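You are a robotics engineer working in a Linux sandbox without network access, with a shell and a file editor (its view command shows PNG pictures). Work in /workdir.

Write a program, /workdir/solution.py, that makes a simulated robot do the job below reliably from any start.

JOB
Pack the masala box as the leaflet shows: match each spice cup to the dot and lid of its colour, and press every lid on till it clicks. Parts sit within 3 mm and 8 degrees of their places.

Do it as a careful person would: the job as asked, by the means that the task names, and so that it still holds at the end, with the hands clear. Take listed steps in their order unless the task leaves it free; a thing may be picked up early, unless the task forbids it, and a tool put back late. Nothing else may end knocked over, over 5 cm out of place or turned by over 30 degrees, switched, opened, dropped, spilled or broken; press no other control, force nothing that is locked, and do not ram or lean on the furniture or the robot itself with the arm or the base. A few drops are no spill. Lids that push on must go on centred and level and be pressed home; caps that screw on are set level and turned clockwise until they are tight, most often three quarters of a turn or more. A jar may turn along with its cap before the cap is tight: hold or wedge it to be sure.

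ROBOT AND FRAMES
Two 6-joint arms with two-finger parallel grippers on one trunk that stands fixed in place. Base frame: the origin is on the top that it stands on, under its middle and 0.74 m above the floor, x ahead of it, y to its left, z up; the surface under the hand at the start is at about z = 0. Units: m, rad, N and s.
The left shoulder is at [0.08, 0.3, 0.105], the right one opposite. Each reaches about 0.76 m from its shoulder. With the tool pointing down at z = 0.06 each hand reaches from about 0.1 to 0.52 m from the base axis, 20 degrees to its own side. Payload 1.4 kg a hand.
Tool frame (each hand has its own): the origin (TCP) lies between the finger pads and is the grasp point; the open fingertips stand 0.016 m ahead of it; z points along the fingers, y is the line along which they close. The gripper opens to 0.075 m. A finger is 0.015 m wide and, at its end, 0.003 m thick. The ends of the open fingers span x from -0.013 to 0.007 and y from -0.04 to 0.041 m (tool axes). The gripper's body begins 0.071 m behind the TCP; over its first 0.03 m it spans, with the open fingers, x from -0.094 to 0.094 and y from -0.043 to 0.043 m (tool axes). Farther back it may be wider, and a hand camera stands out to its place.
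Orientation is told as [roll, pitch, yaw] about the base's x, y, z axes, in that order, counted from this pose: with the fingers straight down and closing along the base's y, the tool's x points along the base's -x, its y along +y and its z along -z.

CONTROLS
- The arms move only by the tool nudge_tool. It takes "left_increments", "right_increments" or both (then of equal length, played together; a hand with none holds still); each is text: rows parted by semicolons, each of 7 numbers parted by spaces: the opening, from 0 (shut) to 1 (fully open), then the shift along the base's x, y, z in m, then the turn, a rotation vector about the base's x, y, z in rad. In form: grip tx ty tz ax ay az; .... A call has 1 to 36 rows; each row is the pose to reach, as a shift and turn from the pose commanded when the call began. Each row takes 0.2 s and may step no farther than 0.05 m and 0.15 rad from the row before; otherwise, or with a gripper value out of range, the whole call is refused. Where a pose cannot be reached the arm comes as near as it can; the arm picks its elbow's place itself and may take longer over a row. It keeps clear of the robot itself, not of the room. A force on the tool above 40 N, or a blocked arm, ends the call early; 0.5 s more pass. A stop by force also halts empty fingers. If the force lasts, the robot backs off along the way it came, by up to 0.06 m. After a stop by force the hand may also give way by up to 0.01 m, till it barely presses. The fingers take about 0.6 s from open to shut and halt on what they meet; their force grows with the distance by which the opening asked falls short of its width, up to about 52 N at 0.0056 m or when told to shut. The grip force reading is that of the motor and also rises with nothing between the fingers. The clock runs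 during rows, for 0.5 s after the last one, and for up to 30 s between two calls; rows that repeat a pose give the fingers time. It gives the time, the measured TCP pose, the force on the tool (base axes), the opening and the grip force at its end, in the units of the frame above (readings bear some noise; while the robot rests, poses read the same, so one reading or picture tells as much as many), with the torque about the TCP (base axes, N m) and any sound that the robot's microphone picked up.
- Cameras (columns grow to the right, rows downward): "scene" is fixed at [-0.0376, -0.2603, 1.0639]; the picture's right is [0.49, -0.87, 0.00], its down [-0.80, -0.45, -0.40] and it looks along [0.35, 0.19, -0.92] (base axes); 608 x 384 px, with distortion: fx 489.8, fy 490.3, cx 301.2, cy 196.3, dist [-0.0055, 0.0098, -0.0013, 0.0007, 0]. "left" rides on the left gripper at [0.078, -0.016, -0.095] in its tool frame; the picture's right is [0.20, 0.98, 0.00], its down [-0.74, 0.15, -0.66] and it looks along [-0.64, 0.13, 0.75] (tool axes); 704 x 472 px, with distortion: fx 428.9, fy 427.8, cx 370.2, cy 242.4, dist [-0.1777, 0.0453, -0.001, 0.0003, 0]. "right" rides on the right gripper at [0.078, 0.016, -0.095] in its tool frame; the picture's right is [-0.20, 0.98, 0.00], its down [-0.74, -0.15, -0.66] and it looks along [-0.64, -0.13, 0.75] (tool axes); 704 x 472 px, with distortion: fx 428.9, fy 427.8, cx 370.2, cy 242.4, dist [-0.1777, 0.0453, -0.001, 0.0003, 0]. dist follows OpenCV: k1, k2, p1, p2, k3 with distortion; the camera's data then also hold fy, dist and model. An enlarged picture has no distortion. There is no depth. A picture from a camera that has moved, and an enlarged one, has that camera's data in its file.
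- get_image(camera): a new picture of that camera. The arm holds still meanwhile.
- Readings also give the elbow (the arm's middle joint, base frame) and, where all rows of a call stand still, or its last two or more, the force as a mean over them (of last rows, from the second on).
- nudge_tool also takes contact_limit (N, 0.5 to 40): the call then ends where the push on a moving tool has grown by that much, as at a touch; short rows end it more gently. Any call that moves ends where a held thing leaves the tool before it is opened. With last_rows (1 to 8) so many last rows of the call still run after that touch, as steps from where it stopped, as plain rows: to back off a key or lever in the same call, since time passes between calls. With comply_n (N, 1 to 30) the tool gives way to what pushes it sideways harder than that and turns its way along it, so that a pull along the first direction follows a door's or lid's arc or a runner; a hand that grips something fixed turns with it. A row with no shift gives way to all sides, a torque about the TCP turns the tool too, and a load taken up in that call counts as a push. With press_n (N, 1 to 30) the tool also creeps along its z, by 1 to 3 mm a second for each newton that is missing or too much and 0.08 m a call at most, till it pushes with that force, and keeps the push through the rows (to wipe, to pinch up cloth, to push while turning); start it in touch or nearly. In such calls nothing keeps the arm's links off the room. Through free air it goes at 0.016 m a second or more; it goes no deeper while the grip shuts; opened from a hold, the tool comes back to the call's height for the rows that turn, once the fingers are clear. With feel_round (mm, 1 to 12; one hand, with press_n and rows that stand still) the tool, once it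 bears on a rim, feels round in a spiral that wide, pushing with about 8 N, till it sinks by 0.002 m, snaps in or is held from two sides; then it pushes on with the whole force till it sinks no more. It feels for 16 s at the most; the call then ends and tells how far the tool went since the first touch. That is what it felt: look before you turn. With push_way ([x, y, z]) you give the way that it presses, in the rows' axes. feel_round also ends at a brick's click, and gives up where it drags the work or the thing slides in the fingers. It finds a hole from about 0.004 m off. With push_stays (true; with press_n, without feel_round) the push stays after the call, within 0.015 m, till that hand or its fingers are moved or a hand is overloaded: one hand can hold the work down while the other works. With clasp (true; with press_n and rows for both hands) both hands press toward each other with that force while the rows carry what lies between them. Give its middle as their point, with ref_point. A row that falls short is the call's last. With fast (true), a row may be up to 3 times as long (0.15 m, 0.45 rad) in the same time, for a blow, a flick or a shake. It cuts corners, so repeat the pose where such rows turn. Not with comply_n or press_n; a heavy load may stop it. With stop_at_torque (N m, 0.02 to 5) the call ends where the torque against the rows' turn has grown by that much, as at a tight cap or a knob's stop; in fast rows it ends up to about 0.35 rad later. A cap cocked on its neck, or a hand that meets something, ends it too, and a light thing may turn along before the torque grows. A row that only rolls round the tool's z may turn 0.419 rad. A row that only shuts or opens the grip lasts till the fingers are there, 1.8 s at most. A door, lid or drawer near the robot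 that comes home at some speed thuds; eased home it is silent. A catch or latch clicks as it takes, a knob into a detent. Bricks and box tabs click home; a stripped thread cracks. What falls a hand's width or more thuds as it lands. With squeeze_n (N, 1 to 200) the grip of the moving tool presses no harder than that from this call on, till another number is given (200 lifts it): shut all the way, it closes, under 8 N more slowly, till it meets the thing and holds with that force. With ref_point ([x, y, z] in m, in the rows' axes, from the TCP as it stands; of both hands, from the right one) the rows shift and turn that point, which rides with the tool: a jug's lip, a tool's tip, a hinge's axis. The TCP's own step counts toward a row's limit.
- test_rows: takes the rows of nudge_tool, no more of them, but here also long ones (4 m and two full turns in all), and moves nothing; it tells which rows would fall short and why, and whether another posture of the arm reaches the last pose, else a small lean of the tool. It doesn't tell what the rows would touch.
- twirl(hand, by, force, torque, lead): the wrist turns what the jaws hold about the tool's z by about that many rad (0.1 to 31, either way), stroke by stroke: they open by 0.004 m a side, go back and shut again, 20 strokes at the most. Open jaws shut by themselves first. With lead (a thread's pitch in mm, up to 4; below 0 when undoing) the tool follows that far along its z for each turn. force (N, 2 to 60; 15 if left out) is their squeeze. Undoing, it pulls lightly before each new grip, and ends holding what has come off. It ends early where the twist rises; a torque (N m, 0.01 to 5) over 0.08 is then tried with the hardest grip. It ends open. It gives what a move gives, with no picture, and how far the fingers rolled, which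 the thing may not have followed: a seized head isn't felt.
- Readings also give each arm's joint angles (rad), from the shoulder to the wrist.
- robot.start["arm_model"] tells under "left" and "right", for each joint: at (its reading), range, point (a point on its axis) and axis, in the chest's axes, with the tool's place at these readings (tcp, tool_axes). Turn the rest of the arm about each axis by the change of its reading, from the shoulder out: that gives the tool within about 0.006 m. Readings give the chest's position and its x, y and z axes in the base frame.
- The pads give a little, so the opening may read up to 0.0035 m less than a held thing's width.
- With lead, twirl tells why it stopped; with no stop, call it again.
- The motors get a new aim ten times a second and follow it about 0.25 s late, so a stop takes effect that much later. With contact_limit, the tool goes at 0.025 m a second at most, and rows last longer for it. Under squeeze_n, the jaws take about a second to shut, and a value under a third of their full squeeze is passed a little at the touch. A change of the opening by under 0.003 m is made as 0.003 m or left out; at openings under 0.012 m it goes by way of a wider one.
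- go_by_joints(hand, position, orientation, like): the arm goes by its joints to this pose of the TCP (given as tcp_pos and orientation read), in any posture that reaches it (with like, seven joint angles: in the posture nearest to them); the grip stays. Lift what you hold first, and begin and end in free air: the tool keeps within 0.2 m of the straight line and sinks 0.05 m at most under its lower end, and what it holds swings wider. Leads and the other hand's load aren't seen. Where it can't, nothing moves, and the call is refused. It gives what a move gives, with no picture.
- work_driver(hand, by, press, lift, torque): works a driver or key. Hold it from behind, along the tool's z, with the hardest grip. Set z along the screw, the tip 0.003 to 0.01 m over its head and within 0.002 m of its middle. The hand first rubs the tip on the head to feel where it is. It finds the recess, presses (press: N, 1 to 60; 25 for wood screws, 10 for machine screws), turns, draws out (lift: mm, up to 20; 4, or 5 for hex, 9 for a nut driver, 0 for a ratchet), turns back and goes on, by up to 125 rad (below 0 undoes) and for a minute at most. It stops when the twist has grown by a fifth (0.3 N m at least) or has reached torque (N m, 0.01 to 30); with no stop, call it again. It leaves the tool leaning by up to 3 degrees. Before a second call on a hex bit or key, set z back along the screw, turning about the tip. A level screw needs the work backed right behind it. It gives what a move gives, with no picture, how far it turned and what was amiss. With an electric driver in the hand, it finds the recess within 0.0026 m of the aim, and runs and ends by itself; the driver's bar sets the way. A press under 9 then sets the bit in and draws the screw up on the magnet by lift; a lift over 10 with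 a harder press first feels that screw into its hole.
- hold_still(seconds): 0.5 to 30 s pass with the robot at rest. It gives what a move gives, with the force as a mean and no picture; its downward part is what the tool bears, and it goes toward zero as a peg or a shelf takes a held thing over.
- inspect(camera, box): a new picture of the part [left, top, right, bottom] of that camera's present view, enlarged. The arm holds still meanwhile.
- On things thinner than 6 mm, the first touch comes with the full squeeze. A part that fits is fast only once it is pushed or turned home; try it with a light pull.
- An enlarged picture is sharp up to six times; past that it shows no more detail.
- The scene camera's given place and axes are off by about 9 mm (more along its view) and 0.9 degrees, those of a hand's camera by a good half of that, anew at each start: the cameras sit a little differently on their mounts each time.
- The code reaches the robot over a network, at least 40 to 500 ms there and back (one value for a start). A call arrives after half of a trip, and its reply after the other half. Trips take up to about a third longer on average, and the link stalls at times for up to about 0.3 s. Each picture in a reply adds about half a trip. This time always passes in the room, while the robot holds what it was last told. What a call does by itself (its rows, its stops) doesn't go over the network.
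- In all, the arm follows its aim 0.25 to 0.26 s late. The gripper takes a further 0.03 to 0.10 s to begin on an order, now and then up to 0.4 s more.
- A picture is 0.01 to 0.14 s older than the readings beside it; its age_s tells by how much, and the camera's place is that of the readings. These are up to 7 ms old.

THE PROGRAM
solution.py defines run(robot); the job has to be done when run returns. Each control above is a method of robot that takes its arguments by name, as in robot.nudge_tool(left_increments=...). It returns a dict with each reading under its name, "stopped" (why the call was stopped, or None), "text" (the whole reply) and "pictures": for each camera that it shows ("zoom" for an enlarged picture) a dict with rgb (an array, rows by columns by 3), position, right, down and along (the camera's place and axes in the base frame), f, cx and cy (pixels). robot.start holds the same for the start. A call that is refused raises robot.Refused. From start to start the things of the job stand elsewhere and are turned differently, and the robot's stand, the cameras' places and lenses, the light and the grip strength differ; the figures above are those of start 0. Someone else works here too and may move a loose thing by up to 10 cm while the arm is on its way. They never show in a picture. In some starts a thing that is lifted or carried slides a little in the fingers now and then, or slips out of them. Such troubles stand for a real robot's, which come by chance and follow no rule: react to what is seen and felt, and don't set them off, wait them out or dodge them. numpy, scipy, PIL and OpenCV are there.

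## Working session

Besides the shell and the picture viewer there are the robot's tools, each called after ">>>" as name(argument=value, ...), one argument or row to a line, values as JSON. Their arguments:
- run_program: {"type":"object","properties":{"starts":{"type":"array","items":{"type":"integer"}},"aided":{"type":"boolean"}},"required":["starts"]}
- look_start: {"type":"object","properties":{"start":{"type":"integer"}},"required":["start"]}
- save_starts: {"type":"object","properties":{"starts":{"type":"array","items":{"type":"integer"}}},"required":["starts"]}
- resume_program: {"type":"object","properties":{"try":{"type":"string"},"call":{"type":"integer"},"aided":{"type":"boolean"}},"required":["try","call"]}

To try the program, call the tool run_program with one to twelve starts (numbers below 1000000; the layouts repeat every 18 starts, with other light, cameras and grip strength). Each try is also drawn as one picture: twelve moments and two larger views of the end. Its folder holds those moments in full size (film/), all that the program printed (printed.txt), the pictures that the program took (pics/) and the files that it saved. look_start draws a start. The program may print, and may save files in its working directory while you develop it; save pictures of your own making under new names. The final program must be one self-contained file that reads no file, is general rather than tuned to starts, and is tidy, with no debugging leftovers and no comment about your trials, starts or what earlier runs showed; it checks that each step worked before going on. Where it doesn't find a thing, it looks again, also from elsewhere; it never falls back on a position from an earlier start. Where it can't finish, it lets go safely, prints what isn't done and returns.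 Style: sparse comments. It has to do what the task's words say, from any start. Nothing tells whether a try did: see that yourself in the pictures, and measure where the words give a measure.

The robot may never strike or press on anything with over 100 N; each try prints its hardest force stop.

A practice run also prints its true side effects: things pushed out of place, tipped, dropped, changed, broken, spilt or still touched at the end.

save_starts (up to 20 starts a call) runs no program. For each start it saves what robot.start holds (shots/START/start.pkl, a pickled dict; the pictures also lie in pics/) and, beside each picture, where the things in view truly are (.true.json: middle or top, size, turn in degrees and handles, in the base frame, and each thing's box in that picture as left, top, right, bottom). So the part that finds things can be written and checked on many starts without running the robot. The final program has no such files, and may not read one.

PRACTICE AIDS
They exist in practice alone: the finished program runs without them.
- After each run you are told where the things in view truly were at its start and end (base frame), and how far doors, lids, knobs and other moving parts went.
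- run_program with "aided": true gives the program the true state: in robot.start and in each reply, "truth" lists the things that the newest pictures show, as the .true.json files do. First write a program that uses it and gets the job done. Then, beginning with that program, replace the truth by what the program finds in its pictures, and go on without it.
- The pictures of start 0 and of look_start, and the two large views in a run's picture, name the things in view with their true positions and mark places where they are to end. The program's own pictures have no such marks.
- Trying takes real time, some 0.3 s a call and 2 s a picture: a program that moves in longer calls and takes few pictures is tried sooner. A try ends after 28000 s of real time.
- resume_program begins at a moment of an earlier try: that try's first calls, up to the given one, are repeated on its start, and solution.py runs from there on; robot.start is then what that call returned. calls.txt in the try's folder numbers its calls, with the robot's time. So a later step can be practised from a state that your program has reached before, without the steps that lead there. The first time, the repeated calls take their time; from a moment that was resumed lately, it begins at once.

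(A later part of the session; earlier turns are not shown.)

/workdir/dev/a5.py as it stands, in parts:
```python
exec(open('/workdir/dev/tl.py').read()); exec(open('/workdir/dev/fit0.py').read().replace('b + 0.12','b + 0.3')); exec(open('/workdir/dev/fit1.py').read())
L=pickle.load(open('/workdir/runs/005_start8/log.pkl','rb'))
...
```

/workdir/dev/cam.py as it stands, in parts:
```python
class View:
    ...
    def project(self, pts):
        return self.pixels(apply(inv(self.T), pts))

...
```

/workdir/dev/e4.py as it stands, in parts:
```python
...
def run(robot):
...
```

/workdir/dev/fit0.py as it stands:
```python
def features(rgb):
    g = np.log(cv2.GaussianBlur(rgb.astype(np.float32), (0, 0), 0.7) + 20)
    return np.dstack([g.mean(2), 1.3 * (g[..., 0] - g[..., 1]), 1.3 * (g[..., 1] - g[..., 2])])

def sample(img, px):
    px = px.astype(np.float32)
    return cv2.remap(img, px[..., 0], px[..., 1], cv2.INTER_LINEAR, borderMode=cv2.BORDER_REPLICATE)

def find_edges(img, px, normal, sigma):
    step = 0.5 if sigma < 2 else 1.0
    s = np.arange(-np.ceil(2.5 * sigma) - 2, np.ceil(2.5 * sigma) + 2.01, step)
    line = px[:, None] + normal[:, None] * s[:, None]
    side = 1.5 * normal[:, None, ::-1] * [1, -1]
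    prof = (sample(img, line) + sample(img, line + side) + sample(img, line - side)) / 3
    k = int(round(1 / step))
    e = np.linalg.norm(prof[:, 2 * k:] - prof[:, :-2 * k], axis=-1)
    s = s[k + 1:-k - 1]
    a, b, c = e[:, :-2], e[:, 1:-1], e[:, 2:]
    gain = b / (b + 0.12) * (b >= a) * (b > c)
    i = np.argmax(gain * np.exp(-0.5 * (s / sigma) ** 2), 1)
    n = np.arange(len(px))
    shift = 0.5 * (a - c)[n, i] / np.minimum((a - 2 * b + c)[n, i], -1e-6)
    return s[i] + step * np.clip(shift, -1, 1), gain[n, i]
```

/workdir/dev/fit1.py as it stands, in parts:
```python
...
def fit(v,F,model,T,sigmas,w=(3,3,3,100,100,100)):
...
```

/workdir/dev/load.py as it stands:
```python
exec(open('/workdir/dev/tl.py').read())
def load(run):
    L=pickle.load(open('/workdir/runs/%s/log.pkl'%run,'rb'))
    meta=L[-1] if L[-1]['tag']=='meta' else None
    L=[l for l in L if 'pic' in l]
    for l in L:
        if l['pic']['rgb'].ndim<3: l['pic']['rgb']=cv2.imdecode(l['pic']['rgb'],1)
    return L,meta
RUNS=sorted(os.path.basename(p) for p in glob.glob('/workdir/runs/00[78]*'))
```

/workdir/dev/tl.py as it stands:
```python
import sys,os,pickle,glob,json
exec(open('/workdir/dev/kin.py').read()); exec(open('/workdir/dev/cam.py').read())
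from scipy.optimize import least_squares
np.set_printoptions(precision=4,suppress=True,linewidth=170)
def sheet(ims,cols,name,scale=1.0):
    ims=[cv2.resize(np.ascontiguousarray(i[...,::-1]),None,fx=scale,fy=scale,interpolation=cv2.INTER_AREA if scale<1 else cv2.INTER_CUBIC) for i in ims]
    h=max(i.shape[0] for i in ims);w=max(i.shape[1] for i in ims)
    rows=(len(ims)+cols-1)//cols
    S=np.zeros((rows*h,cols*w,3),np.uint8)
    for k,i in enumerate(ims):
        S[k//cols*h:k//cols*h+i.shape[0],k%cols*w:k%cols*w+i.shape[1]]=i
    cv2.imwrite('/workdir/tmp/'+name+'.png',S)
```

View /workdir/tmp/var.png

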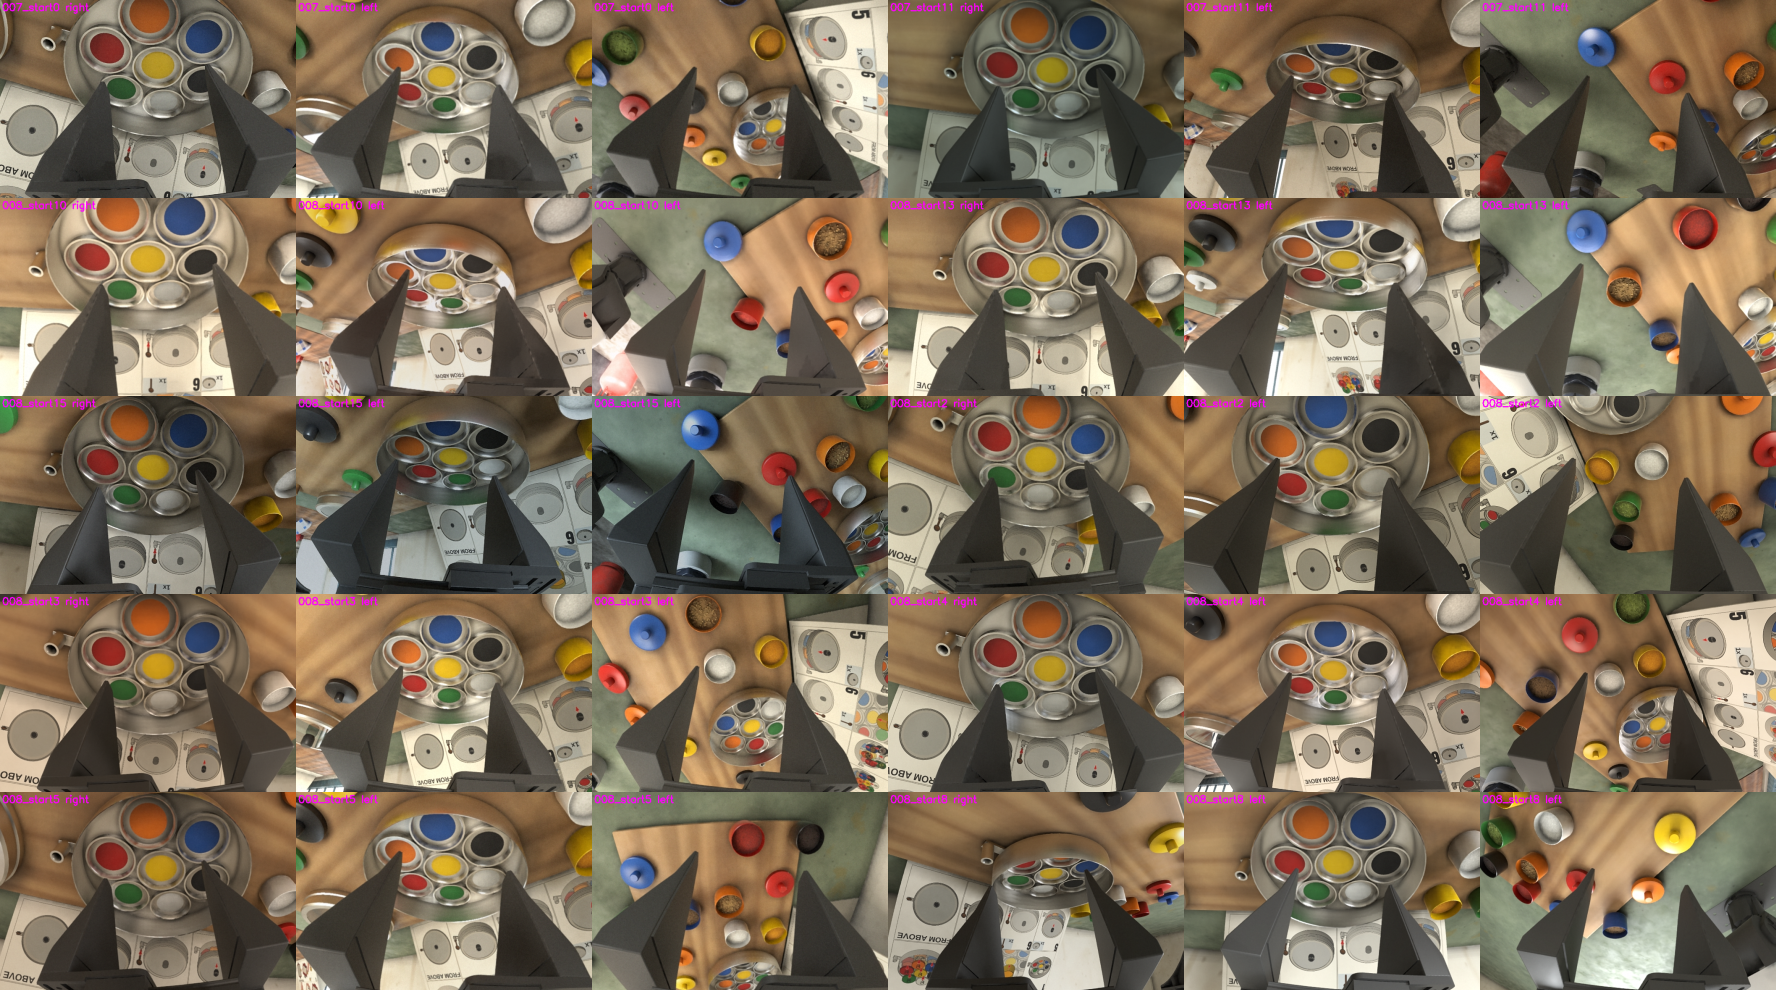

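```bash
cd /workdir; cat dev/a2.py; cat dev/a4.py; cat > /tmp/v.py <<'E'
exec(open('/workdir/dev/load.py').read())
L,m=load('008_start3')
l=L[4]; print({k:(v if k!='rgb' else v.shape) for k,v in l['pic'].items()}); print(l['r'])
for r in RUNS:
    L,m=load(r)
    # clipping and darkest level
    print(r,[ (int(np.percentile(l['pic']['rgb'],0.2)),int(np.mean(l['pic']['rgb']))) for l in L[::3]])
E
python3 /tmp/v.py
```

```text
exec(open('/workdir/dev/tl.py').read())
D=pickle.load(open(f'/workdir/tmp/D_{sys.argv[1]}.pkl','rb'))
for h in ['right','left']:
    d=[x for x in D if x[0]==h]
    def err(x,mode):
        R=[]
        for _,q,X,T,r in d:
            M=read_pose(r,h); q=ik(h,M)
            dq=x[6:12] if 'j' in mode else 0
            F=fk(h,q+dq)
            if 'b' in mode:
                B=np.array([0.06,0.3*SIDE[h],0]); Rb=rot(x[12:15]); F=pose(Rb,B-Rb@B+x[15:18])@F
            C=F@pose(rot(x[:3]),x[3:6])@X
            R.append(np.r_[np.degrees(rotvec(C[:3,:3]@T[:3,:3].T))*4,(C[:3,3]-T[:3,3])*1e3])
        return np.array(R)
    for mode in ['','j','b','jb']:
        s=least_squares(lambda x:np.r_[err(x,mode).ravel(),x*10],np.zeros(18),x_scale=0.01)
        e=err(s.x,mode); x=s.x
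        print(h,mode,'rms deg',(e[:,:3]/4).std(0).round(2),'mm',np.sqrt((e[:,3:]**2).mean(0)).round(2),'| he',np.degrees(x[:3]).round(2),(x[3:6]*1e3).round(1),'dq',np.degrees(x[6:12]).round(2),'base',np.degrees(x[12:15]).round(2),(x[15:]*1e3).round(1))
exec(open('/workdir/dev/tl.py').read()); exec(open('/workdir/dev/fit0.py').read().replace('b + 0.12','b + 0.5'))
X0={'left':pose(rot([-0.5992,-0.4877,1.3036]),[0.078,-0.016,-0.095]),'right':pose(rot([-0.5148,-0.6326,1.69]),[0.078,0.016,-0.095])}
ZF=np.array([0.0155,0.008,0,-0.006,-0.012,-0.022,-0.032]); 
ZB=np.array([0.016,0.013,0.006,0,-0.012,-0.022])
g0=np.r_[[0.0028,0.0042,0.0057,0.0067,0.0083,0.0127,0.017],[-0.0035,-0.0066,-0.014,-0.0194,-0.0288,-0.037],-0.0003,0.032,0.0]
def model(g,w):
    P=[]
    for s in (1,-1):
        f=np.c_[np.full(7,0.007),s*(w/2+g[13]+g[:7]),ZF]
        b=np.c_[g[7:13],s*(w/2+g[13]+g[14]*(0.016-ZB)),ZB]
        line=np.vstack([f[::-1],[[0.007,s*(w/2+g[13]+0.002),0.016]],[[0.007,s*(w/2+g[13]),0.016]],b])
        for a,c in zip(line[:-1],line[1:]):
            for u in (0.17,0.5,0.83): P.append([a+u*(c-a),a+(u+0.01)*(c-a)])
    return np.array(P)
V=[]
for i in range(18):
    s=pickle.load(open(f'/workdir/shots/{i}/start.pkl','rb'))
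    for h in SIDE:
        v=View(s['pictures'][h]); v.T=X0[h]; V.append([v,features(v.rgb),h,0.075,i])
for l in pickle.load(open('/workdir/runs/006_start12/log.pkl','rb')):
    if l['hand']=='left' and l['r']['left_width']>0.005:
        v=View(l['pic']); v.T=X0['left']; V.append([v,features(v.rgb),'left',0.075 if l['r']['left_width']>0.07 else l['r']['left_width'],12])
def proj(v,P,t): return v.project(P+t)
ts=[]
for v,F,h,w,i in V:
    P=model(g0,w); best=None
    G=np.linalg.norm(np.dstack([cv2.Sobel(F,-1,1,0),cv2.Sobel(F,-1,0,1)]),axis=2)/4; G=cv2.GaussianBlur(G/(G+0.2),(0,0),1.5)
    g=np.stack(np.meshgrid(*[np.arange(-0.012,0.0121,0.001)]*3),-1).reshape(-1,1,3)
    sc=sample(G,v.project(P[None,:,0]+g)).mean(1)
    ts.append(g[sc.argmax(),0])
ts=np.array(ts); x=np.r_[g0,np.c_[ts,0*ts].ravel()]
def pts(x,k):
    j=k if k<36 else 24; t=x[16+6*j:22+6*j]; return V[k][0].project(model(x[:16],V[k][3])@rot(t[3:]).T+t[:3])
for sig in [4,4,3,3,2,1.5,1.5]:
    obs=[]
    for k in range(len(V)):
        p=pts(x,k); d=p[:,1]-p[:,0]; n=d[:,::-1]*[1,-1]; n/=np.linalg.norm(n,axis=1)[:,None]
        s,w=find_edges(V[k][1],p[:,0],n,sig); obs.append((p[:,0]+n*s[:,None],n,w))
    def res(x):
        t=x[16:].reshape(-1,6)
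        return np.concatenate([((pts(x,k)[:,0]-o[0])*o[1]).sum(1)*o[2] for k,o in enumerate(obs)]+[(x[:16]-g0)*np.r_[[100]*14,2,100],t[:,3:].ravel()*50])
    from scipy.sparse import lil_matrix
    m=len(obs[0][0]); sp=lil_matrix((len(res(x)),len(x)),dtype=int); sp[:,:16]=1
    sp[36*m:len(V)*m,16+6*24:22+6*24]=1
    for k in range(len(V)): sp[k*m:(k+1)*m,16+6*k:22+6*k]=1; sp[len(V)*m+16+3*k:len(V)*m+19+3*k,16+6*k:22+6*k]=1
    s=least_squares(res,x,loss='cauchy',f_scale=sig/3,x_scale=0.001,jac_sparsity=sp,max_nfev=60); x=s.x
    print(sig,np.median(abs(s.fun)),x[:16]*1e3)
t=x[16:].reshape(-1,6)[:36]
for j in (0,1): print(t[j::2].mean(0)*1e3,t[j::2].std(0)*1e3)
print((t[:,:3]*1e3).round(1).reshape(18,6)[[8,9,12]])
ims=[]
for k in [0,1,37,40]:
    im=cv2.resize(V[k][0].rgb[140:300,190:560],None,fx=4,fy=4,interpolation=cv2.INTER_CUBIC)
    for p in pts(x,k)[:,0]: cv2.circle(im,tuple(np.round((p-[190,140])*4+1.5).astype(int)),2,(0,255,255),-1)
    ims.append(im)
sheet(ims[2:4],1,'m',0.8)
{'position': array([ 0.3106, -0.0784,  0.196 ]), 'right': array([-0.4262,  0.9043,  0.0217]), 'down': array([0.6274, 0.2781, 0.7273]), 'along': array([ 0.6517,  0.3236, -0.686 ]), 'f': 428.9, 'cx': 370.2, 'cy': 242.4, 'fy': 427.8, 'dist': array([-0.1777,  0.0453, -0.001 ,  0.0003,  0.    ]), 'model': 'radial', 'age_s': 0.026, 'rgb': (472, 704, 3)}
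{'stopped': None, 'text': 'clock: 22.1\nleft_tcp_pos: [0.2626, 0.4698, 0.169]\nleft_orientation: [0.003, -0.15, 0.696]\nleft_ft_force: [1.2, 1.4, 0.0]\nleft_mean force: [0.97, 0.96, 0.14]\nleft_ft_torque: [0.02, 0.01, 0.0]\nleft_width: 0.075\nleft_grasp_force: 0.1\nleft_joint angles: [-0.695, 0.014, 0.0, 1.621, 1.356, 1.576, 0.002]\nleft_elbow: [0.0782, 0.3151, 0.3689]\nright_tcp_pos: [0.3915, -0.0403, 0.1088]\nright_orientation: [0.002, -0.101, 0.642]\nright_ft_force: [-2.9, -1.2, -1.4]\nright_mean force: [-2.59, -2.35, -1.37]\nright_ft_torque: [0.01, 0.0, -0.04]\nright_width: 0.075\nright_grasp_force: 0.1\nright_joint angles: [0.663, 0.716, 0.0, 0.904, 1.422, 1.571, 0.019]\nright_elbow: [0.2121, -0.181, 0.304]\nchest position: [0.0, -0.0001, 0.105]\nchest axes: [[1.0, 0.0, 0.0], [0.0, 1.0, 0.0], [0.0, 0.0, 1.0]]', 'clock': 22.1, 'left_tcp_pos': [0.2626, 0.4698, 0.169], 'left_orientation': [0.003, -0.15, 0.696], 'left_ft_force': [1.2, 1.4, 0.0], 'left_mean force': [0.97, 0.96, 0.14], 'left_ft_torque': [0.02, 0.01, 0.0], 'left_width': 0.075, 'left_grasp_force': 0.1, 'left_joint angles': [-0.695, 0.014, 0.0, 1.621, 1.356, 1.576, 0.002], 'left_elbow': [0.0782, 0.3151, 0.3689], 'right_tcp_pos': [0.3915, -0.0403, 0.1088], 'right_orientation': [0.002, -0.101, 0.642], 'right_ft_force': [-2.9, -1.2, -1.4], 'right_mean force': [-2.59, -2.35, -1.37], 'right_ft_torque': [0.01, 0.0, -0.04], 'right_width': 0.075, 'right_grasp_force': 0.1, 'right_joint angles': [0.663, 0.716, 0.0, 0.904, 1.422, 1.571, 0.019], 'right_elbow': [0.2121, -0.181, 0.304], 'chest position': [0.0, -0.0001, 0.105], 'chest axes': [[1.0, 0.0, 0.0], [0.0, 1.0, 0.0], [0.0, 0.0, 1.0]], 'truth': [{'name': 'turmeric cup', 'centre': [0.495, 0.15, 0.03], 'size': [0.052, 0.052, 0.036], 'yaw': -90.0, 'tilt': 0, 'foot_top_z':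 [0.012, 0.048]}, {'name': 'chilli cup', 'centre': [0.204, 0.387, 0.025], 'size': [0.052, 0.052, 0.036], 'yaw': 92.0, 'tilt': 20, 'foot_top_z': [-0.004, 0.054]}, {'name': 'fennel cup', 'centre': [0.549, 0.316, 0.027], 'size': [0.052, 0.052, 0.036], 'yaw': -167.0, 'tilt': 30, 'foot_top_z': [-0.003, 0.058]}, {'name': 'salt cup', 'centre': [0.4, 0.15, 0.03], 'size': [0.052, 0.052, 0.036], 'yaw': -90.0, 'tilt': 0, 'foot_top_z': [0.012, 0.048]}, {'name': 'mustard cup', 'centre': [0.285, 0.379, 0.03], 'size': [0.052, 0.052, 0.036], 'yaw': -77.0, 'tilt': 0, 'foot_top_z': [0.012, 0.048]}, {'name': 'cumin cup', 'centre': [0.408, 0.375, 0.03], 'size': [0.052, 0.052, 0.036], 'yaw': -87.0, 'tilt': 0, 'foot_top_z': [0.012, 0.048]}, {'name': 'coriander cup', 'centre': [0.4, 0.24, 0.03], 'size': [0.052, 0.052, 0.036], 'yaw': -90.0, 'tilt': 0, 'foot_top_z': [0.012, 0.048]}, {'name': 'spice spoon', 'centre': [0.271, -0.38, 0.059], 'size': [0.025, 0.009, 0.094], 'yaw': -90.0, 'tilt': 0, 'foot_top_z': [0.012, 0.106]}, {'name': 'spice cup lid', 'centre': [0.265, -0.02, 0.025], 'size': [0.058, 0.058, 0.026], 'yaw': -90.0, 'tilt': 0, 'foot_top_z': [0.012, 0.038]}, {'name': 'spice cup lid', 'centre': [0.206, 0.181, 0.021], 'size': [0.058, 0.058, 0.026], 'yaw': 60.0, 'tilt': 18, 'foot_top_z': [-0.003, 0.046]}, {'name': 'spice cup lid', 'centre': [0.244, -0.258, 0.025], 'size': [0.058, 0.058, 0.026], 'yaw': 78.0, 'tilt': 0, 'foot_top_z': [0.012, 0.038]}, {'name': 'spice cup lid', 'centre': [0.21, -0.39, 0.022], 'size': [0.058, 0.058, 0.026], 'yaw': -18.0, 'tilt': 20, 'foot_top_z': [-0.003, 0.047]}, {'name': 'spice cup lid', 'centre': [0.374, -0.208, 0.025], 'size': [0.058, 0.058, 0.026], 'yaw': -79.0, 'tilt': 0, 'foot_top_z': [0.012, 0.038]}, {'name': 'spice cup lid', 'centre': [0.305, 0.236, 0.025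], 'size': [0.058, 0.058, 0.026], 'yaw': -95.0, 'tilt': 0, 'foot_top_z': [0.012, 0.038]}, {'name': 'spice cup lid', 'centre': [0.207, 0.089, 0.021], 'size': [0.058, 0.058, 0.026], 'yaw': -10.0, 'tilt': 19, 'foot_top_z': [-0.002, 0.045]}, {'name': 'masala box lid', 'centre': [0.409, -0.399, 0.042], 'size': [0.21, 0.21, 0.06], 'yaw': 94.0, 'tilt': 0, 'foot_top_z': [0.012, 0.072]}]}
007_start0 [(12, 89), (20, 94), (20, 109), (14, 100), (9, 111), (11, 118), (6, 94), (8, 77)]
007_start11 [(16, 82), (3, 82), (17, 80), (19, 92), (4, 86), (1, 84), (1, 81), (3, 72)]
008_start10 [(32, 129), (7, 97), (33, 132), (29, 125), (6, 112), (3, 123), (6, 120), (8, 113)]
008_start13 [(23, 111), (6, 96), (18, 119), (28, 125), (5, 110), (8, 105), (5, 128), (11, 120)]
008_start15 [(16, 112), (2, 95), (4, 83), (21, 113), (1, 74), (2, 90), (2, 72), (5, 66)]
008_start2 [(13, 100), (8, 98), (13, 97), (6, 100), (4, 90), (12, 82), (3, 76)]
008_start3 [(16, 98), (16, 99), (17, 115), (13, 105), (12, 119), (19, 124), (20, 119), (4, 96)]
008_start4 [(16, 93), (6, 94), (21, 111), (12, 92), (8, 113), (7, 121), (4, 111), (5, 100)]
008_start5 [(12, 95), (8, 98), (4, 85), (21, 92), (7, 100), (8, 109), (5, 101), (7, 97)]
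008_start8 [(20, 86), (6, 105), (15, 97), (5, 116), (24, 120), (8, 121), (2, 122)]
```

```bash
mkdir -p /workdir/src; cd /workdir; cat > src/a_geometry.py <<'E'
"""Packs the masala box: seven cups, their lids, the glass lid and the spoon."""
from collections import namedtuple

import cv2
import numpy as np
from scipy.optimize import least_squares
from scipy.spatial.transform import Rotation

UP = np.array([0.0, 0.0, 1.0])
DOWN = np.diag([-1.0, 1.0, -1.0])


# ---------------------------------------------------------------- geometry

def rx(a):
    c, s = np.cos(a), np.sin(a)
    return np.array([[1, 0, 0], [0, c, -s], [0, s, c]])


def ry(a):
    c, s = np.cos(a), np.sin(a)
    return np.array([[c, 0, s], [0, 1, 0], [-s, 0, c]])


def rz(a):
    c, s = np.cos(a), np.sin(a)
    return np.array([[c, -s, 0], [s, c, 0], [0, 0, 1]])


def rot(v):
    return cv2.Rodrigues(np.array(v, float))[0]


def rotvec(R):
    return Rotation.from_matrix(R).as_rotvec()


def pose(R, p):
    T = np.eye(4)
    T[:3, :3], T[:3, 3] = R, p
    return T


def shift(*p):
    return pose(np.eye(3), p)


def inv(T):
    return pose(T[:3, :3].T, -T[:3, :3].T @ T[:3, 3])


def apply(T, pts):
    return np.asarray(pts) @ T[:3, :3].T + T[:3, 3]


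def moved(T, x):
    """T turned about its own origin by x[:3] and shifted by x[3:], in base axes."""
    return pose(rot(x[:3]) @ T[:3, :3], T[:3, 3] + x[3:])


def between(A, B):
    return np.r_[rotvec(B[:3, :3] @ A[:3, :3].T), B[:3, 3] - A[:3, 3]]


def norm(v):
    return np.linalg.norm(v, axis=-1)


def unit(v):
    return np.asarray(v, float) / np.maximum(norm(v), 1e-12)[..., None]


def tilt(T):
    return float(np.arccos(np.clip(T[2, 2], -1, 1)))


def grid(*axes):
    return np.stack(np.meshgrid(*axes, indexing='ij'), -1).reshape(-1, len(axes))


E
cat > /tmp/boot.py <<'E'
# bootstrap: box dots with plain hue scores, then arm calibration; stores true camera poses
exec(open('/workdir/dev/load.py').read()); exec(open('/workdir/dev/fit0.py').read()); exec(open('/workdir/dev/fit1.py').read())
ANG=dict(red=-90,green=-30,white=30,black=90,blue=150,orange=-150)
SE={k:0.0635*np.array([np.cos(np.radians(a)),np.sin(np.radians(a))]) for k,a in ANG.items()}; SE['yellow']=np.zeros(2)
PR=dict(red=(1.0,0.0),green=(-0.55,0.55),blue=(-0.45,-0.5),orange=(0.55,0.65),yellow=(0.15,1.1))
X0={'left':pose(rot([-0.5992,-0.4877,1.3036]),[0.078,-0.016,-0.095]),'right':pose(rot([-0.5148,-0.6326,1.69]),[0.078,0.016,-0.095])}
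out=[];ims=[]
for r in RUNS:
    L,m=load(r)
    for i,l in enumerate(L):
        if l['tag']!='box': continue
        v=View(l['pic']); F=features(v.rgb); B=np.r_[m['box'][:2],0.012]
        sc=0; g=np.stack(np.meshgrid(*[np.arange(-0.05,0.05,0.002)]*2),-1).reshape(-1,2)
        for k,p in PR.items():
            M=cv2.GaussianBlur(np.exp(-((F[...,1:]/1.3-p)**2).sum(-1)/2/0.25**2).astype(np.float32),(0,0),12)
            sc=sc+sample(M,v.project(np.c_[g+SE[k],0*g[:,0]+0.0035]+B)[None])[0]
        T=pose(np.eye(3),B+np.r_[g[sc.argmax()],0])
        model=([(0.0199,0.0035,*SE[k]) for k in SE],[],[])
        T,res,px=fit(v,F,model,T,[8,6,4,3,2,1.5,1.5],w=(3,3,3,30,30,30))
        im=v.rgb.copy()
        for p in px: cv2.circle(im,tuple(np.round(p).astype(int)),1,(255,0,255),-1)
        cv2.putText(im,'%s %d %.2f'%(r,i,res),(5,25),0,0.8,(255,0,255),2); ims.append(im[:330,120:620])
        out.append((r,i,pose(np.eye(3),B)@inv(T)@v.T,res))
pickle.dump(out,open('/workdir/tmp/boot.pkl','wb')); sheet(ims,8,'m',0.45)
E
python3 /tmp/boot.py
```

```text
(no output)
```

View /workdir/tmp/m.png

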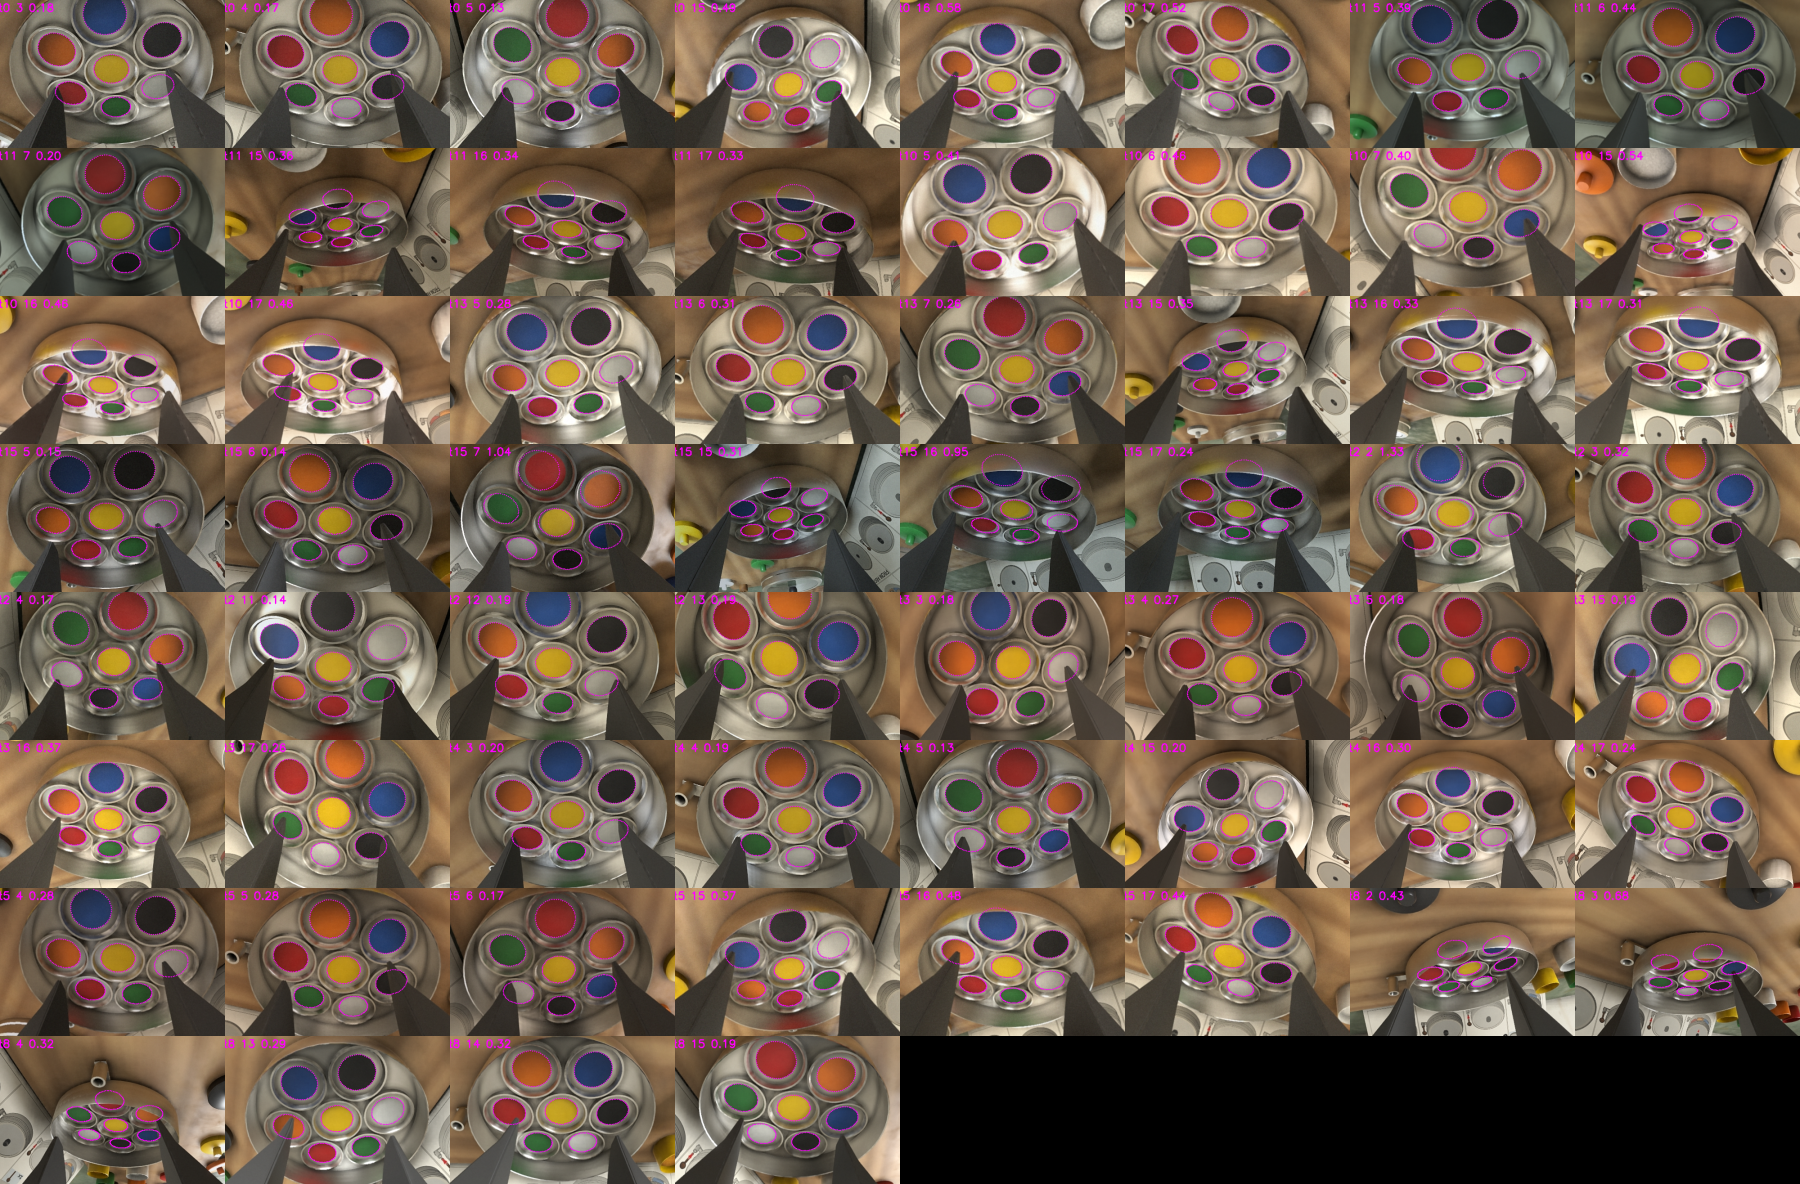

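```bash
cd /workdir; cat > src/b_kinematics.py <<'E'
# ---------------------------------------------------------------- arm and gripper

SIDE = {'left': 1.0, 'right': -1.0}
Q_LOW = np.array([-2.583, -1.535, 0.035, -1.535, 0.035, -2.059])
Q_HIGH = np.array([3.019, 2.059, 3.054, 1.535, 3.106, 2.059])
UPPER, FORE, FORE_BEND = 0.264, float(np.hypot(0.245, 0.06)), float(np.arctan2(0.06, 0.245))
WRIST, HAND = 0.074, np.array([-0.044, 0.0, -0.1663])
OPEN = 0.075
MOUNT = {'left': pose(rot([-0.5992, -0.4877, 1.3036]), [0.078, -0.016, -0.095]),
         'right': pose(rot([-0.5148, -0.6326, 1.69]), [0.078, 0.016, -0.095])}
FINGER_FRONT = 0.007
# Rows of a finger's wedge: tool z, x of its back edge, thickness.
FINGER = np.array([[0.016, -0.0038, 0.0026], [0.008, -0.0122, 0.004], [0.0, -0.0198, 0.0055],
                   [-0.012, -0.0292, 0.0079], [-0.022, -0.0372, 0.0121], [-0.032, -0.052, 0.0164],
                   [-0.048, -0.096, 0.027], [-0.071, -0.096, 0.027]])


def tool_axes(yaw, pitch):
    """Fingers down, leaning outward by pitch toward the heading yaw."""
    return rz(yaw) @ ry(-pitch) @ DOWN


def heading(hand, p):
    return float(np.arctan2(p[1] - 0.3 * SIDE[hand], p[0] - 0.06))


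def fk(hand, q):
    s = SIDE[hand]
    R0 = rz(-s * q[0])
    R1 = R0 @ ry(q[1])
    R2 = R1 @ ry(q[2] - np.pi / 2)
    R3 = R2 @ ry(q[3] - np.pi / 2)
    R5 = R3 @ rx(s * (q[4] - np.pi / 2)) @ rz(s * q[5])
    wrist = R0 @ [0.02, 0, 0] + R1 @ [0, 0, UPPER] + R2 @ [0.245, 0, 0.06] + R3 @ [0, 0, -WRIST]
    return pose(R5 @ DOWN, wrist + R5 @ HAND + [0.06, 0.3 * s, 0.105])


def ik(hand, T):
    """Joint angles for one pose or a stack of poses; NaN where out of reach."""
    s = SIDE[hand]
    R = T[..., :3, :3] @ DOWN
    w = T[..., :3, 3] - R @ HAND - [0.06, 0.3 * s, 0.105]
    yaw = np.arctan2(w[..., 1], w[..., 0])
    cos, sin = np.cos(yaw)[..., None], np.sin(yaw)[..., None]
    ahead, across = cos * R[..., 0, :] + sin * R[..., 1, :], cos * R[..., 1, :] - sin * R[..., 0, :]
    roll = np.arcsin(np.clip(-across[..., 2], -1, 1))
    pitch = np.arctan2(ahead[..., 2], R[..., 2, 2])
    r, h = norm(w[..., :2]) - 0.02 + WRIST * np.sin(pitch), w[..., 2] + WRIST * np.cos(pitch)
    d = np.hypot(r, h)
    with np.errstate(invalid='ignore'):
        q1 = np.arctan2(r, h) - np.arccos((d * d + UPPER ** 2 - FORE ** 2) / (2 * d * UPPER))
        q2 = np.arccos((d * d - UPPER ** 2 - FORE ** 2) / (2 * UPPER * FORE)) + FORE_BEND
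    spin = np.arctan2(across[..., 0], across[..., 1])
    return np.stack([-s * yaw, q1, q2, pitch - q1 - q2 + np.pi, np.pi / 2 + s * roll, s * spin], -1)


def ease(hand, T):
    """How far (rad) the joints stay from their limits and from the stretched elbow; below 0 if out of reach."""
    q = ik(hand, T)
    room = np.minimum(np.minimum(q - Q_LOW, Q_HIGH - q).min(-1), (q[..., 2] - FORE_BEND - 0.3) / 2)
    return np.nan_to_num(room, nan=-1.0)


def read_pose(reply, hand):
    return pose(Rotation.from_euler('xyz', reply[hand + '_orientation']).as_matrix() @ DOWN, reply[hand + '_tcp_pos'])


E
cat > src/c_parts.py <<'E'
# ---------------------------------------------------------------- the parts

COLOURS = ['yellow', 'red', 'green', 'white', 'black', 'blue', 'orange']
SEATS = {c: 0.0635 * np.array([np.cos(a), np.sin(a), 0]) + [0, 0, 0.0035]
         for c, a in zip(COLOURS[1:], np.radians([-90, -30, 30, 90, 150, 210]))}
SEATS['yellow'] = np.array([0, 0, 0.0035])
HOLDER = np.array([0, -0.122, 0.028])
BOARD = 0.012

Drum = namedtuple('Drum', 'radius bottom top colour centre hollow', defaults=(None, (0.0, 0.0), False))


def drums(kind, colour=None):
    """A part as upright cylinders, measured from its foot."""
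    return {'cup': [Drum(0.026, 0, 0.036, colour)],
            'lid': [Drum(0.029, 0, 0.0096, colour), Drum(0.007, 0.0096, 0.026)],
            'cover': [Drum(0.105, 0, 0.0107), Drum(0.1026, 0.0107, 0.0357), Drum(0.0125, 0.0357, 0.06, 'black')],
            'box': [Drum(0.1, 0, 0.04, hollow=True), Drum(0.008, 0, HOLDER[2], centre=HOLDER[:2])],
            'spoon': [Drum(0.011, 0, 0.022), Drum(0.004, 0.022, 0.062), Drum(0.0125, 0.062, 0.094)]}[kind]


def solids(shape, T):
    """Rows of origin, axis, radius, bottom, top, hollow."""
    return np.array([[*apply(T, [*d.centre, 0]), *T[:3, 2], d.radius, d.bottom, d.top, d.hollow] for d in shape])


def hidden(pts, eye, S, shrink=0.0004):
    """Which points the solids hide from the eye."""
    if not len(S):
        return np.zeros(len(pts), bool)
    rel, d = pts[:, None] - S[:, :3], eye - pts
    pz, dz = (rel * S[:, 3:6]).sum(-1), d @ S[:, 3:6].T + 1e-12
    a = np.maximum((d * d).sum(-1)[:, None] - dz ** 2, 1e-12)
    b = (rel * d[:, None]).sum(-1) - pz * dz
    disc = b * b - a * ((rel * rel).sum(-1) - pz ** 2 - (S[:, 6] - shrink) ** 2)
    root = np.sqrt(np.maximum(disc, 0))
    t0, t1 = (-b - root) / a, (-b + root) / a
    u0, u1 = (S[:, 7] + shrink - pz) / dz, (S[:, 8] - shrink - pz) / dz
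    lo, hi = np.maximum(np.minimum(u0, u1), 0), np.minimum(np.maximum(u0, u1), 1)
    wall = ((t0 > lo) & (t0 < hi)) | ((t1 > lo) & (t1 < hi))
    through = np.where(S[:, 9] > 0, wall, np.maximum(t0, lo) < np.minimum(t1, hi))
    return ((disc > 0) & through & (S[:, 8] - S[:, 7] > 2 * shrink)).any(1)


E
cat > /tmp/lab.py <<'E'
# camera pose of every picture from the upright things and the box dots
exec(open('/workdir/dev/load.py').read()); exec(open('/workdir/dev/fit0.py').read())
for f in 'a_geometry b_kinematics c_parts'.split(): exec(open('/workdir/src/%s.py'%f).read())
NAME=dict(turmeric='yellow',chilli='red',fennel='green',salt='white',mustard='black',cumin='blue',coriander='orange')
def things(run):
    st=int(run.split('start')[1]); out={}
    L,m=load(run); lids=[]
    for t in m['things']:
        n=t['name']
        if n.endswith(' cup'): out['cup',NAME[n.split()[0]]]=t
        elif n=='masala box lid': out['cover',None]=t
        elif n=='spice spoon': out['spoon',None]=t
    full=max([l['truth'] for l in L],key=lambda T:sum(t['name']=='spice cup lid' for t in T))
    lids=[t for t in full if t['name']=='spice cup lid']
    if len(lids)<7:
        import functools
        al=[t for t in m['things'] if t['name']=='spice cup lid']; key=lambda t:tuple(t['centre']); before=set()
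        for l in L+[{'truth':json.load(open(f))} for f in []]:
            s=[key(t) for t in l['truth'] if t['name']=='spice cup lid']
            before|={(a,b) for i,a in enumerate(s) for b in s[i+1:]}
        lids=sorted(al,key=lambda t:sum((key(o),key(t)) in before for o in al)-sum((key(t),key(o)) in before for o in al))
        print(run,'sorted lids',len(lids))
    for c,t in zip(COLOURS,lids): out['lid',c]=t
    return L,m,out
if __name__=='__main__':
    for r in RUNS:
        L,m,o=things(r); print(r,m['box'],len(o),[(k[0][0]+str(k[1])[:3],t['tilt']) for k,t in o.items() if t['tilt']])
E
python3 /tmp/lab.py
```

```text
007_start0 [ 0.43 -0.07  0.  ] 16 [('cred', 25), ('cora', 21), ('lwhi', 24), ('lblu', 24)]
007_start11 [ 0.43 -0.17  0.  ] 16 [('cNon', 4), ('lwhi', 23), ('lblu', 16), ('lora', 20)]
008_start10 [ 0.43 -0.17  0.  ] 16 [('cred', 22), ('cNon', 6), ('lblu', 18)]
008_start13 [ 0.43 -0.17  0.  ] 16 [('cNon', 6), ('lred', 15), ('lblu', 15)]
008_start15 [ 0.43 -0.17  0.  ] 16 [('cbla', 28), ('lblu', 19)]
008_start2 [ 0.38 -0.02  0.  ] 16 [('cred', 23), ('cblu', 28), ('lgre', 18), ('lblu', 16)]
008_start3 [ 0.43 -0.02  0.  ] 16 [('cred', 20), ('cgre', 30), ('lred', 18), ('lwhi', 20), ('lora', 19)]
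008_start4 [ 0.43 -0.07  0.  ] 16 [('cNon', 5), ('cora', 28), ('lgre', 24), ('lblu', 24), ('lora', 18)]
008_start5 [ 0.43 -0.12  0.  ] 16 [('cgre', 21), ('lwhi', 14)]
008_start8 [0.43 0.23 0.  ] 16 [('cblu', 20), ('lora', 19)]
```

```bash
cd /workdir; cp /tmp/lab.py dev/lab.py; sed -i "/^if __name__/,\$d" dev/lab.py; cat > /tmp/lab2.py <<'E'
exec(open('/workdir/dev/lab.py').read())
boot=pickle.load(open('/workdir/tmp/boot.pkl','rb'))
def cam(h,q,x): return fk(h,q+x[:6])@MOUNT[h]@pose(rot(x[6:9]),x[9:12])
def cont(shape,T,eye,n=48):
    P=[];U=[];D=[]
    e=apply(inv(T),eye); a=np.arange(n)*2*np.pi/n; u=np.c_[np.cos(a),np.sin(a),0*a]
    for d in shape:
        c=np.r_[d.centre,0]
        for z in {d.bottom,d.top}:
            P.append(c+d.radius*u+z*UP); D.append(np.cross(UP,u))
        if d.top>d.bottom+0.015:
          for s in (1,-1):
            b=np.arctan2(*(e-c)[1::-1])+s*np.arccos(min(1,d.radius/norm((e-c)[:2]))); z=np.linspace(d.bottom,d.top,8)[1:-1]
            P.append(c+d.radius*np.array([np.cos(b),np.sin(b),0])+z[:,None]*UP); D.append(np.tile(UP,(6,1)))
    return apply(T,np.vstack(P)),np.vstack(D)@T[:3,:3].T
DATA=[];ims=[]
for r in RUNS:
    L,m,o=things(r); B=shift(*m['box'][:2],0.012)
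    for h in SIDE:
        obs=[(ik(h,View(L[i]['pic']).T@inv(MOUNT[h])),T) for rr,i,T,res in boot if rr==r and L[i]['hand']==h and res<0.6]
        def err(x): return np.concatenate([between(cam(h,q,x),T)/np.r_[[0.004]*3,[0.001]*3] for q,T in obs]+[x/np.r_[[0.02]*6,[0.02]*3,[0.005]*3]])
        x=least_squares(err,np.zeros(12),x_scale=0.01).x
        for i,l in enumerate(L):
            if l['hand']!=h: continue
            v=View(l['pic']); q=ik(h,v.T@inv(MOUNT[h])); v.T=cam(h,q,x); F=features(v.rgb)
            up={k:shift(*t['centre'][:2],t['foot_top_z'][0]) for k,t in o.items() if t['tilt']==0 and k[0] in('cup','lid')}
            S=np.vstack([solids(drums(*k),T) for k,T in up.items()]+[solids(drums('box'),B)])
            PD=[cont(drums(*k)[:1],T,v.T[:3,3]) for k,T in up.items()]+[cont([Drum(0.0199,0.0035,0.0035,None,SEATS[c][:2]) for c in SEATS],B,v.T[:3,3])]
            P=np.vstack([p for p,d in PD]); D=np.vstack([d for p,d in PD]); ok=~hidden(P,v.T[:3,3],S)&(apply(inv(v.T),P)[:,2]>0.05)
            px=v.project(P); ok&=(px>3).all(1)&(px<[701,380]).all(1)&(norm(apply(inv(v.T),P)[:,:2])<1.2*apply(inv(v.T),P)[:,2]); P,D=P[ok],D[ok]
            T0=v.T.copy(); med=9
            if len(P)>30:
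                G=np.linalg.norm(np.dstack([cv2.Sobel(F,-1,1,0),cv2.Sobel(F,-1,0,1)]),axis=2)/4; G=cv2.GaussianBlur(G/(G+0.2),(0,0),2)
                g=grid(np.arange(-24,25,2.),np.arange(-24,25,2.)); sc=sample(G,v.project(P)[None]+g[:,None]).mean(1)-1e-4*(g**2).sum(1)
                d=g[sc.argmax()]/428; v.T=v.T@pose(rot([d[1],-d[0],0]),[0,0,0])
                for sg in [5,4,3,3,2,2,1.5,1.5]:
                    px=v.project(P); dd=v.project(P+1e-4*D)-px; n=unit(dd[:,::-1]*[1,-1]); s,w=find_edges(F,px,n,sg)
                    Gd=np.stack([((v.project(P+1e-5*e)-px)*n).sum(1)/1e-5 for e in np.eye(3)],1); J=-np.c_[np.cross(P-v.T[:3,3],Gd),Gd]; y=np.zeros(6)
                    pr=np.diag(np.r_[[50]*3,[200]*3])**2.
                    for _ in range(5):
                        W=w/(1+((s-J@y)/(0.5*sg))**2); H=J.T@(J*W[:,None]); y=np.linalg.solve(H+pr,J.T@(W*s)-pr@between(T0,v.T))
                    v.T=moved(v.T,y)
                med=np.median(abs(s))
            im=v.rgb.copy()
            for p in (v.project(P) if len(P) else []): cv2.circle(im,tuple(np.round(p).astype(int)),1,(255,0,255),-1)
            cv2.putText(im,'%s %d %.2f'%(r,i,med),(5,25),0,0.8,(255,0,255),2); ims.append(im)
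            DATA.append(dict(run=r,i=i,hand=h,q=q,T=v.T,T0=T0,med=med,n=len(P),H=H if med<9 else None))
    print(r,[round(d['med'],2) for d in DATA if d['run']==r])
pickle.dump(DATA,open('/workdir/tmp/poses.pkl','wb')); sheet(ims[46:66],5,'m',0.5)
E
python3 /tmp/lab2.py
```

```text
007_start0 [np.float64(0.74), np.float64(0.74), np.float64(0.82), np.float64(0.87), np.float64(0.58), np.float64(0.76), np.float64(0.74), np.float64(0.76), np.float64(0.59), np.float64(0.56), 9, np.float64(0.62), 9, np.float64(0.37), np.float64(0.43), np.float64(0.2), np.float64(0.32), np.float64(0.33), 9, 9, 9, np.float64(0.56), np.float64(0.52)]
007_start11 [np.float64(0.89), np.float64(0.69), np.float64(0.65), np.float64(0.52), np.float64(0.5), np.float64(0.74), np.float64(0.6), np.float64(0.44), np.float64(0.48), np.float64(0.48), np.float64(0.27), np.float64(0.5), np.float64(0.65), np.float64(0.85), np.float64(0.71), np.float64(0.46), np.float64(0.54), np.float64(0.34), 9, np.float64(0.42), np.float64(0.29), np.float64(0.94), np.float64(0.66)]
008_start10 [np.float64(0.6), np.float64(0.73), np.float64(0.65), np.float64(0.61), np.float64(0.6), np.float64(0.67), np.float64(0.78), np.float64(0.57), np.float64(0.56), np.float64(0.94), np.float64(1.16), np.float64(0.55), np.float64(0.76), np.float64(0.87), np.float64(0.93), np.float64(0.5), np.float64(0.56), np.float64(0.61), 9, np.float64(0.94), np.float64(0.67), np.float64(0.82), np.float64(0.74)]
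008_start13 [np.float64(0.68), np.float64(0.66), np.float64(0.54), np.float64(0.53), np.float64(0.43), np.float64(0.52), np.float64(0.59), np.float64(0.4), 9, np.float64(0.38), np.float64(0.37), np.float64(0.59), np.float64(0.62), np.float64(0.79), np.float64(0.49), np.float64(0.42), np.float64(0.51), np.float64(0.42), np.float64(0.26), 9, np.float64(0.66), np.float64(0.63), np.float64(0.6)]
008_start15 [np.float64(0.74), np.float64(0.74), np.float64(0.54), np.float64(0.48), np.float64(0.44), np.float64(0.55), np.float64(0.61), np.float64(0.79), np.float64(0.84), np.float64(0.73), np.float64(0.35), np.float64(0.4), np.float64(0.5), np.float64(0.7), np.float64(0.49), np.float64(0.26), np.float64(0.23), np.float64(0.37), 9, np.float64(0.31), np.float64(0.54), np.float64(0.61), np.float64(0.51)]
008_start2 [np.float64(0.57), np.float64(0.57), np.float64(0.53), np.float64(0.24), np.float64(0.32), np.float64(0.33), np.float64(0.76), np.float64(0.5), np.float64(0.67), 9, 9, np.float64(0.42), np.float64(0.48), np.float64(0.43), np.float64(0.46), np.float64(0.37), np.float64(0.56), np.float64(0.68), np.float64(0.48)]
008_start3 [np.float64(0.67), np.float64(0.57), np.float64(0.8), np.float64(0.66), np.float64(0.3), np.float64(0.46), np.float64(0.39), np.float64(0.56), np.float64(0.72), np.float64(0.25), np.float64(0.7), np.float64(0.53), np.float64(0.3), np.float64(0.31), np.float64(0.47), np.float64(0.32), np.float64(0.35), np.float64(0.27), np.float64(0.29), 9, 9, np.float64(0.34), np.float64(0.71)]
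008_start4 [np.float64(0.67), np.float64(0.58), np.float64(0.62), np.float64(0.77), np.float64(0.31), np.float64(0.49), np.float64(0.44), np.float64(0.73), np.float64(0.67), np.float64(0.71), np.float64(0.57), np.float64(0.18), np.float64(0.11), np.float64(0.33), np.float64(0.39), np.float64(0.32), np.float64(0.32), np.float64(0.24), 9, np.float64(0.56), np.float64(0.44), np.float64(0.33), np.float64(0.61)]
008_start5 [np.float64(0.68), np.float64(0.78), np.float64(0.91), np.float64(0.51), np.float64(0.65), np.float64(0.58), np.float64(0.62), np.float64(0.71), np.float64(0.75), np.float64(0.73), np.float64(0.87), np.float64(0.42), np.float64(0.22), np.float64(0.43), np.float64(0.72), np.float64(0.37), np.float64(0.42), np.float64(0.34), 9, 9, 9, np.float64(0.5), np.float64(0.69)]
008_start8 [np.float64(0.65), np.float64(0.63), np.float64(0.57), np.float64(0.74), np.float64(0.69), np.float64(0.42), np.float64(0.44), np.float64(0.4), np.float64(0.5), np.float64(0.64), np.float64(0.66), np.float64(0.29), np.float64(0.52), np.float64(0.44), np.float64(0.56), np.float64(0.58), np.float64(0.63), np.float64(0.54), np.float64(0.53), np.float64(0.47), np.float64(0.43)]
```

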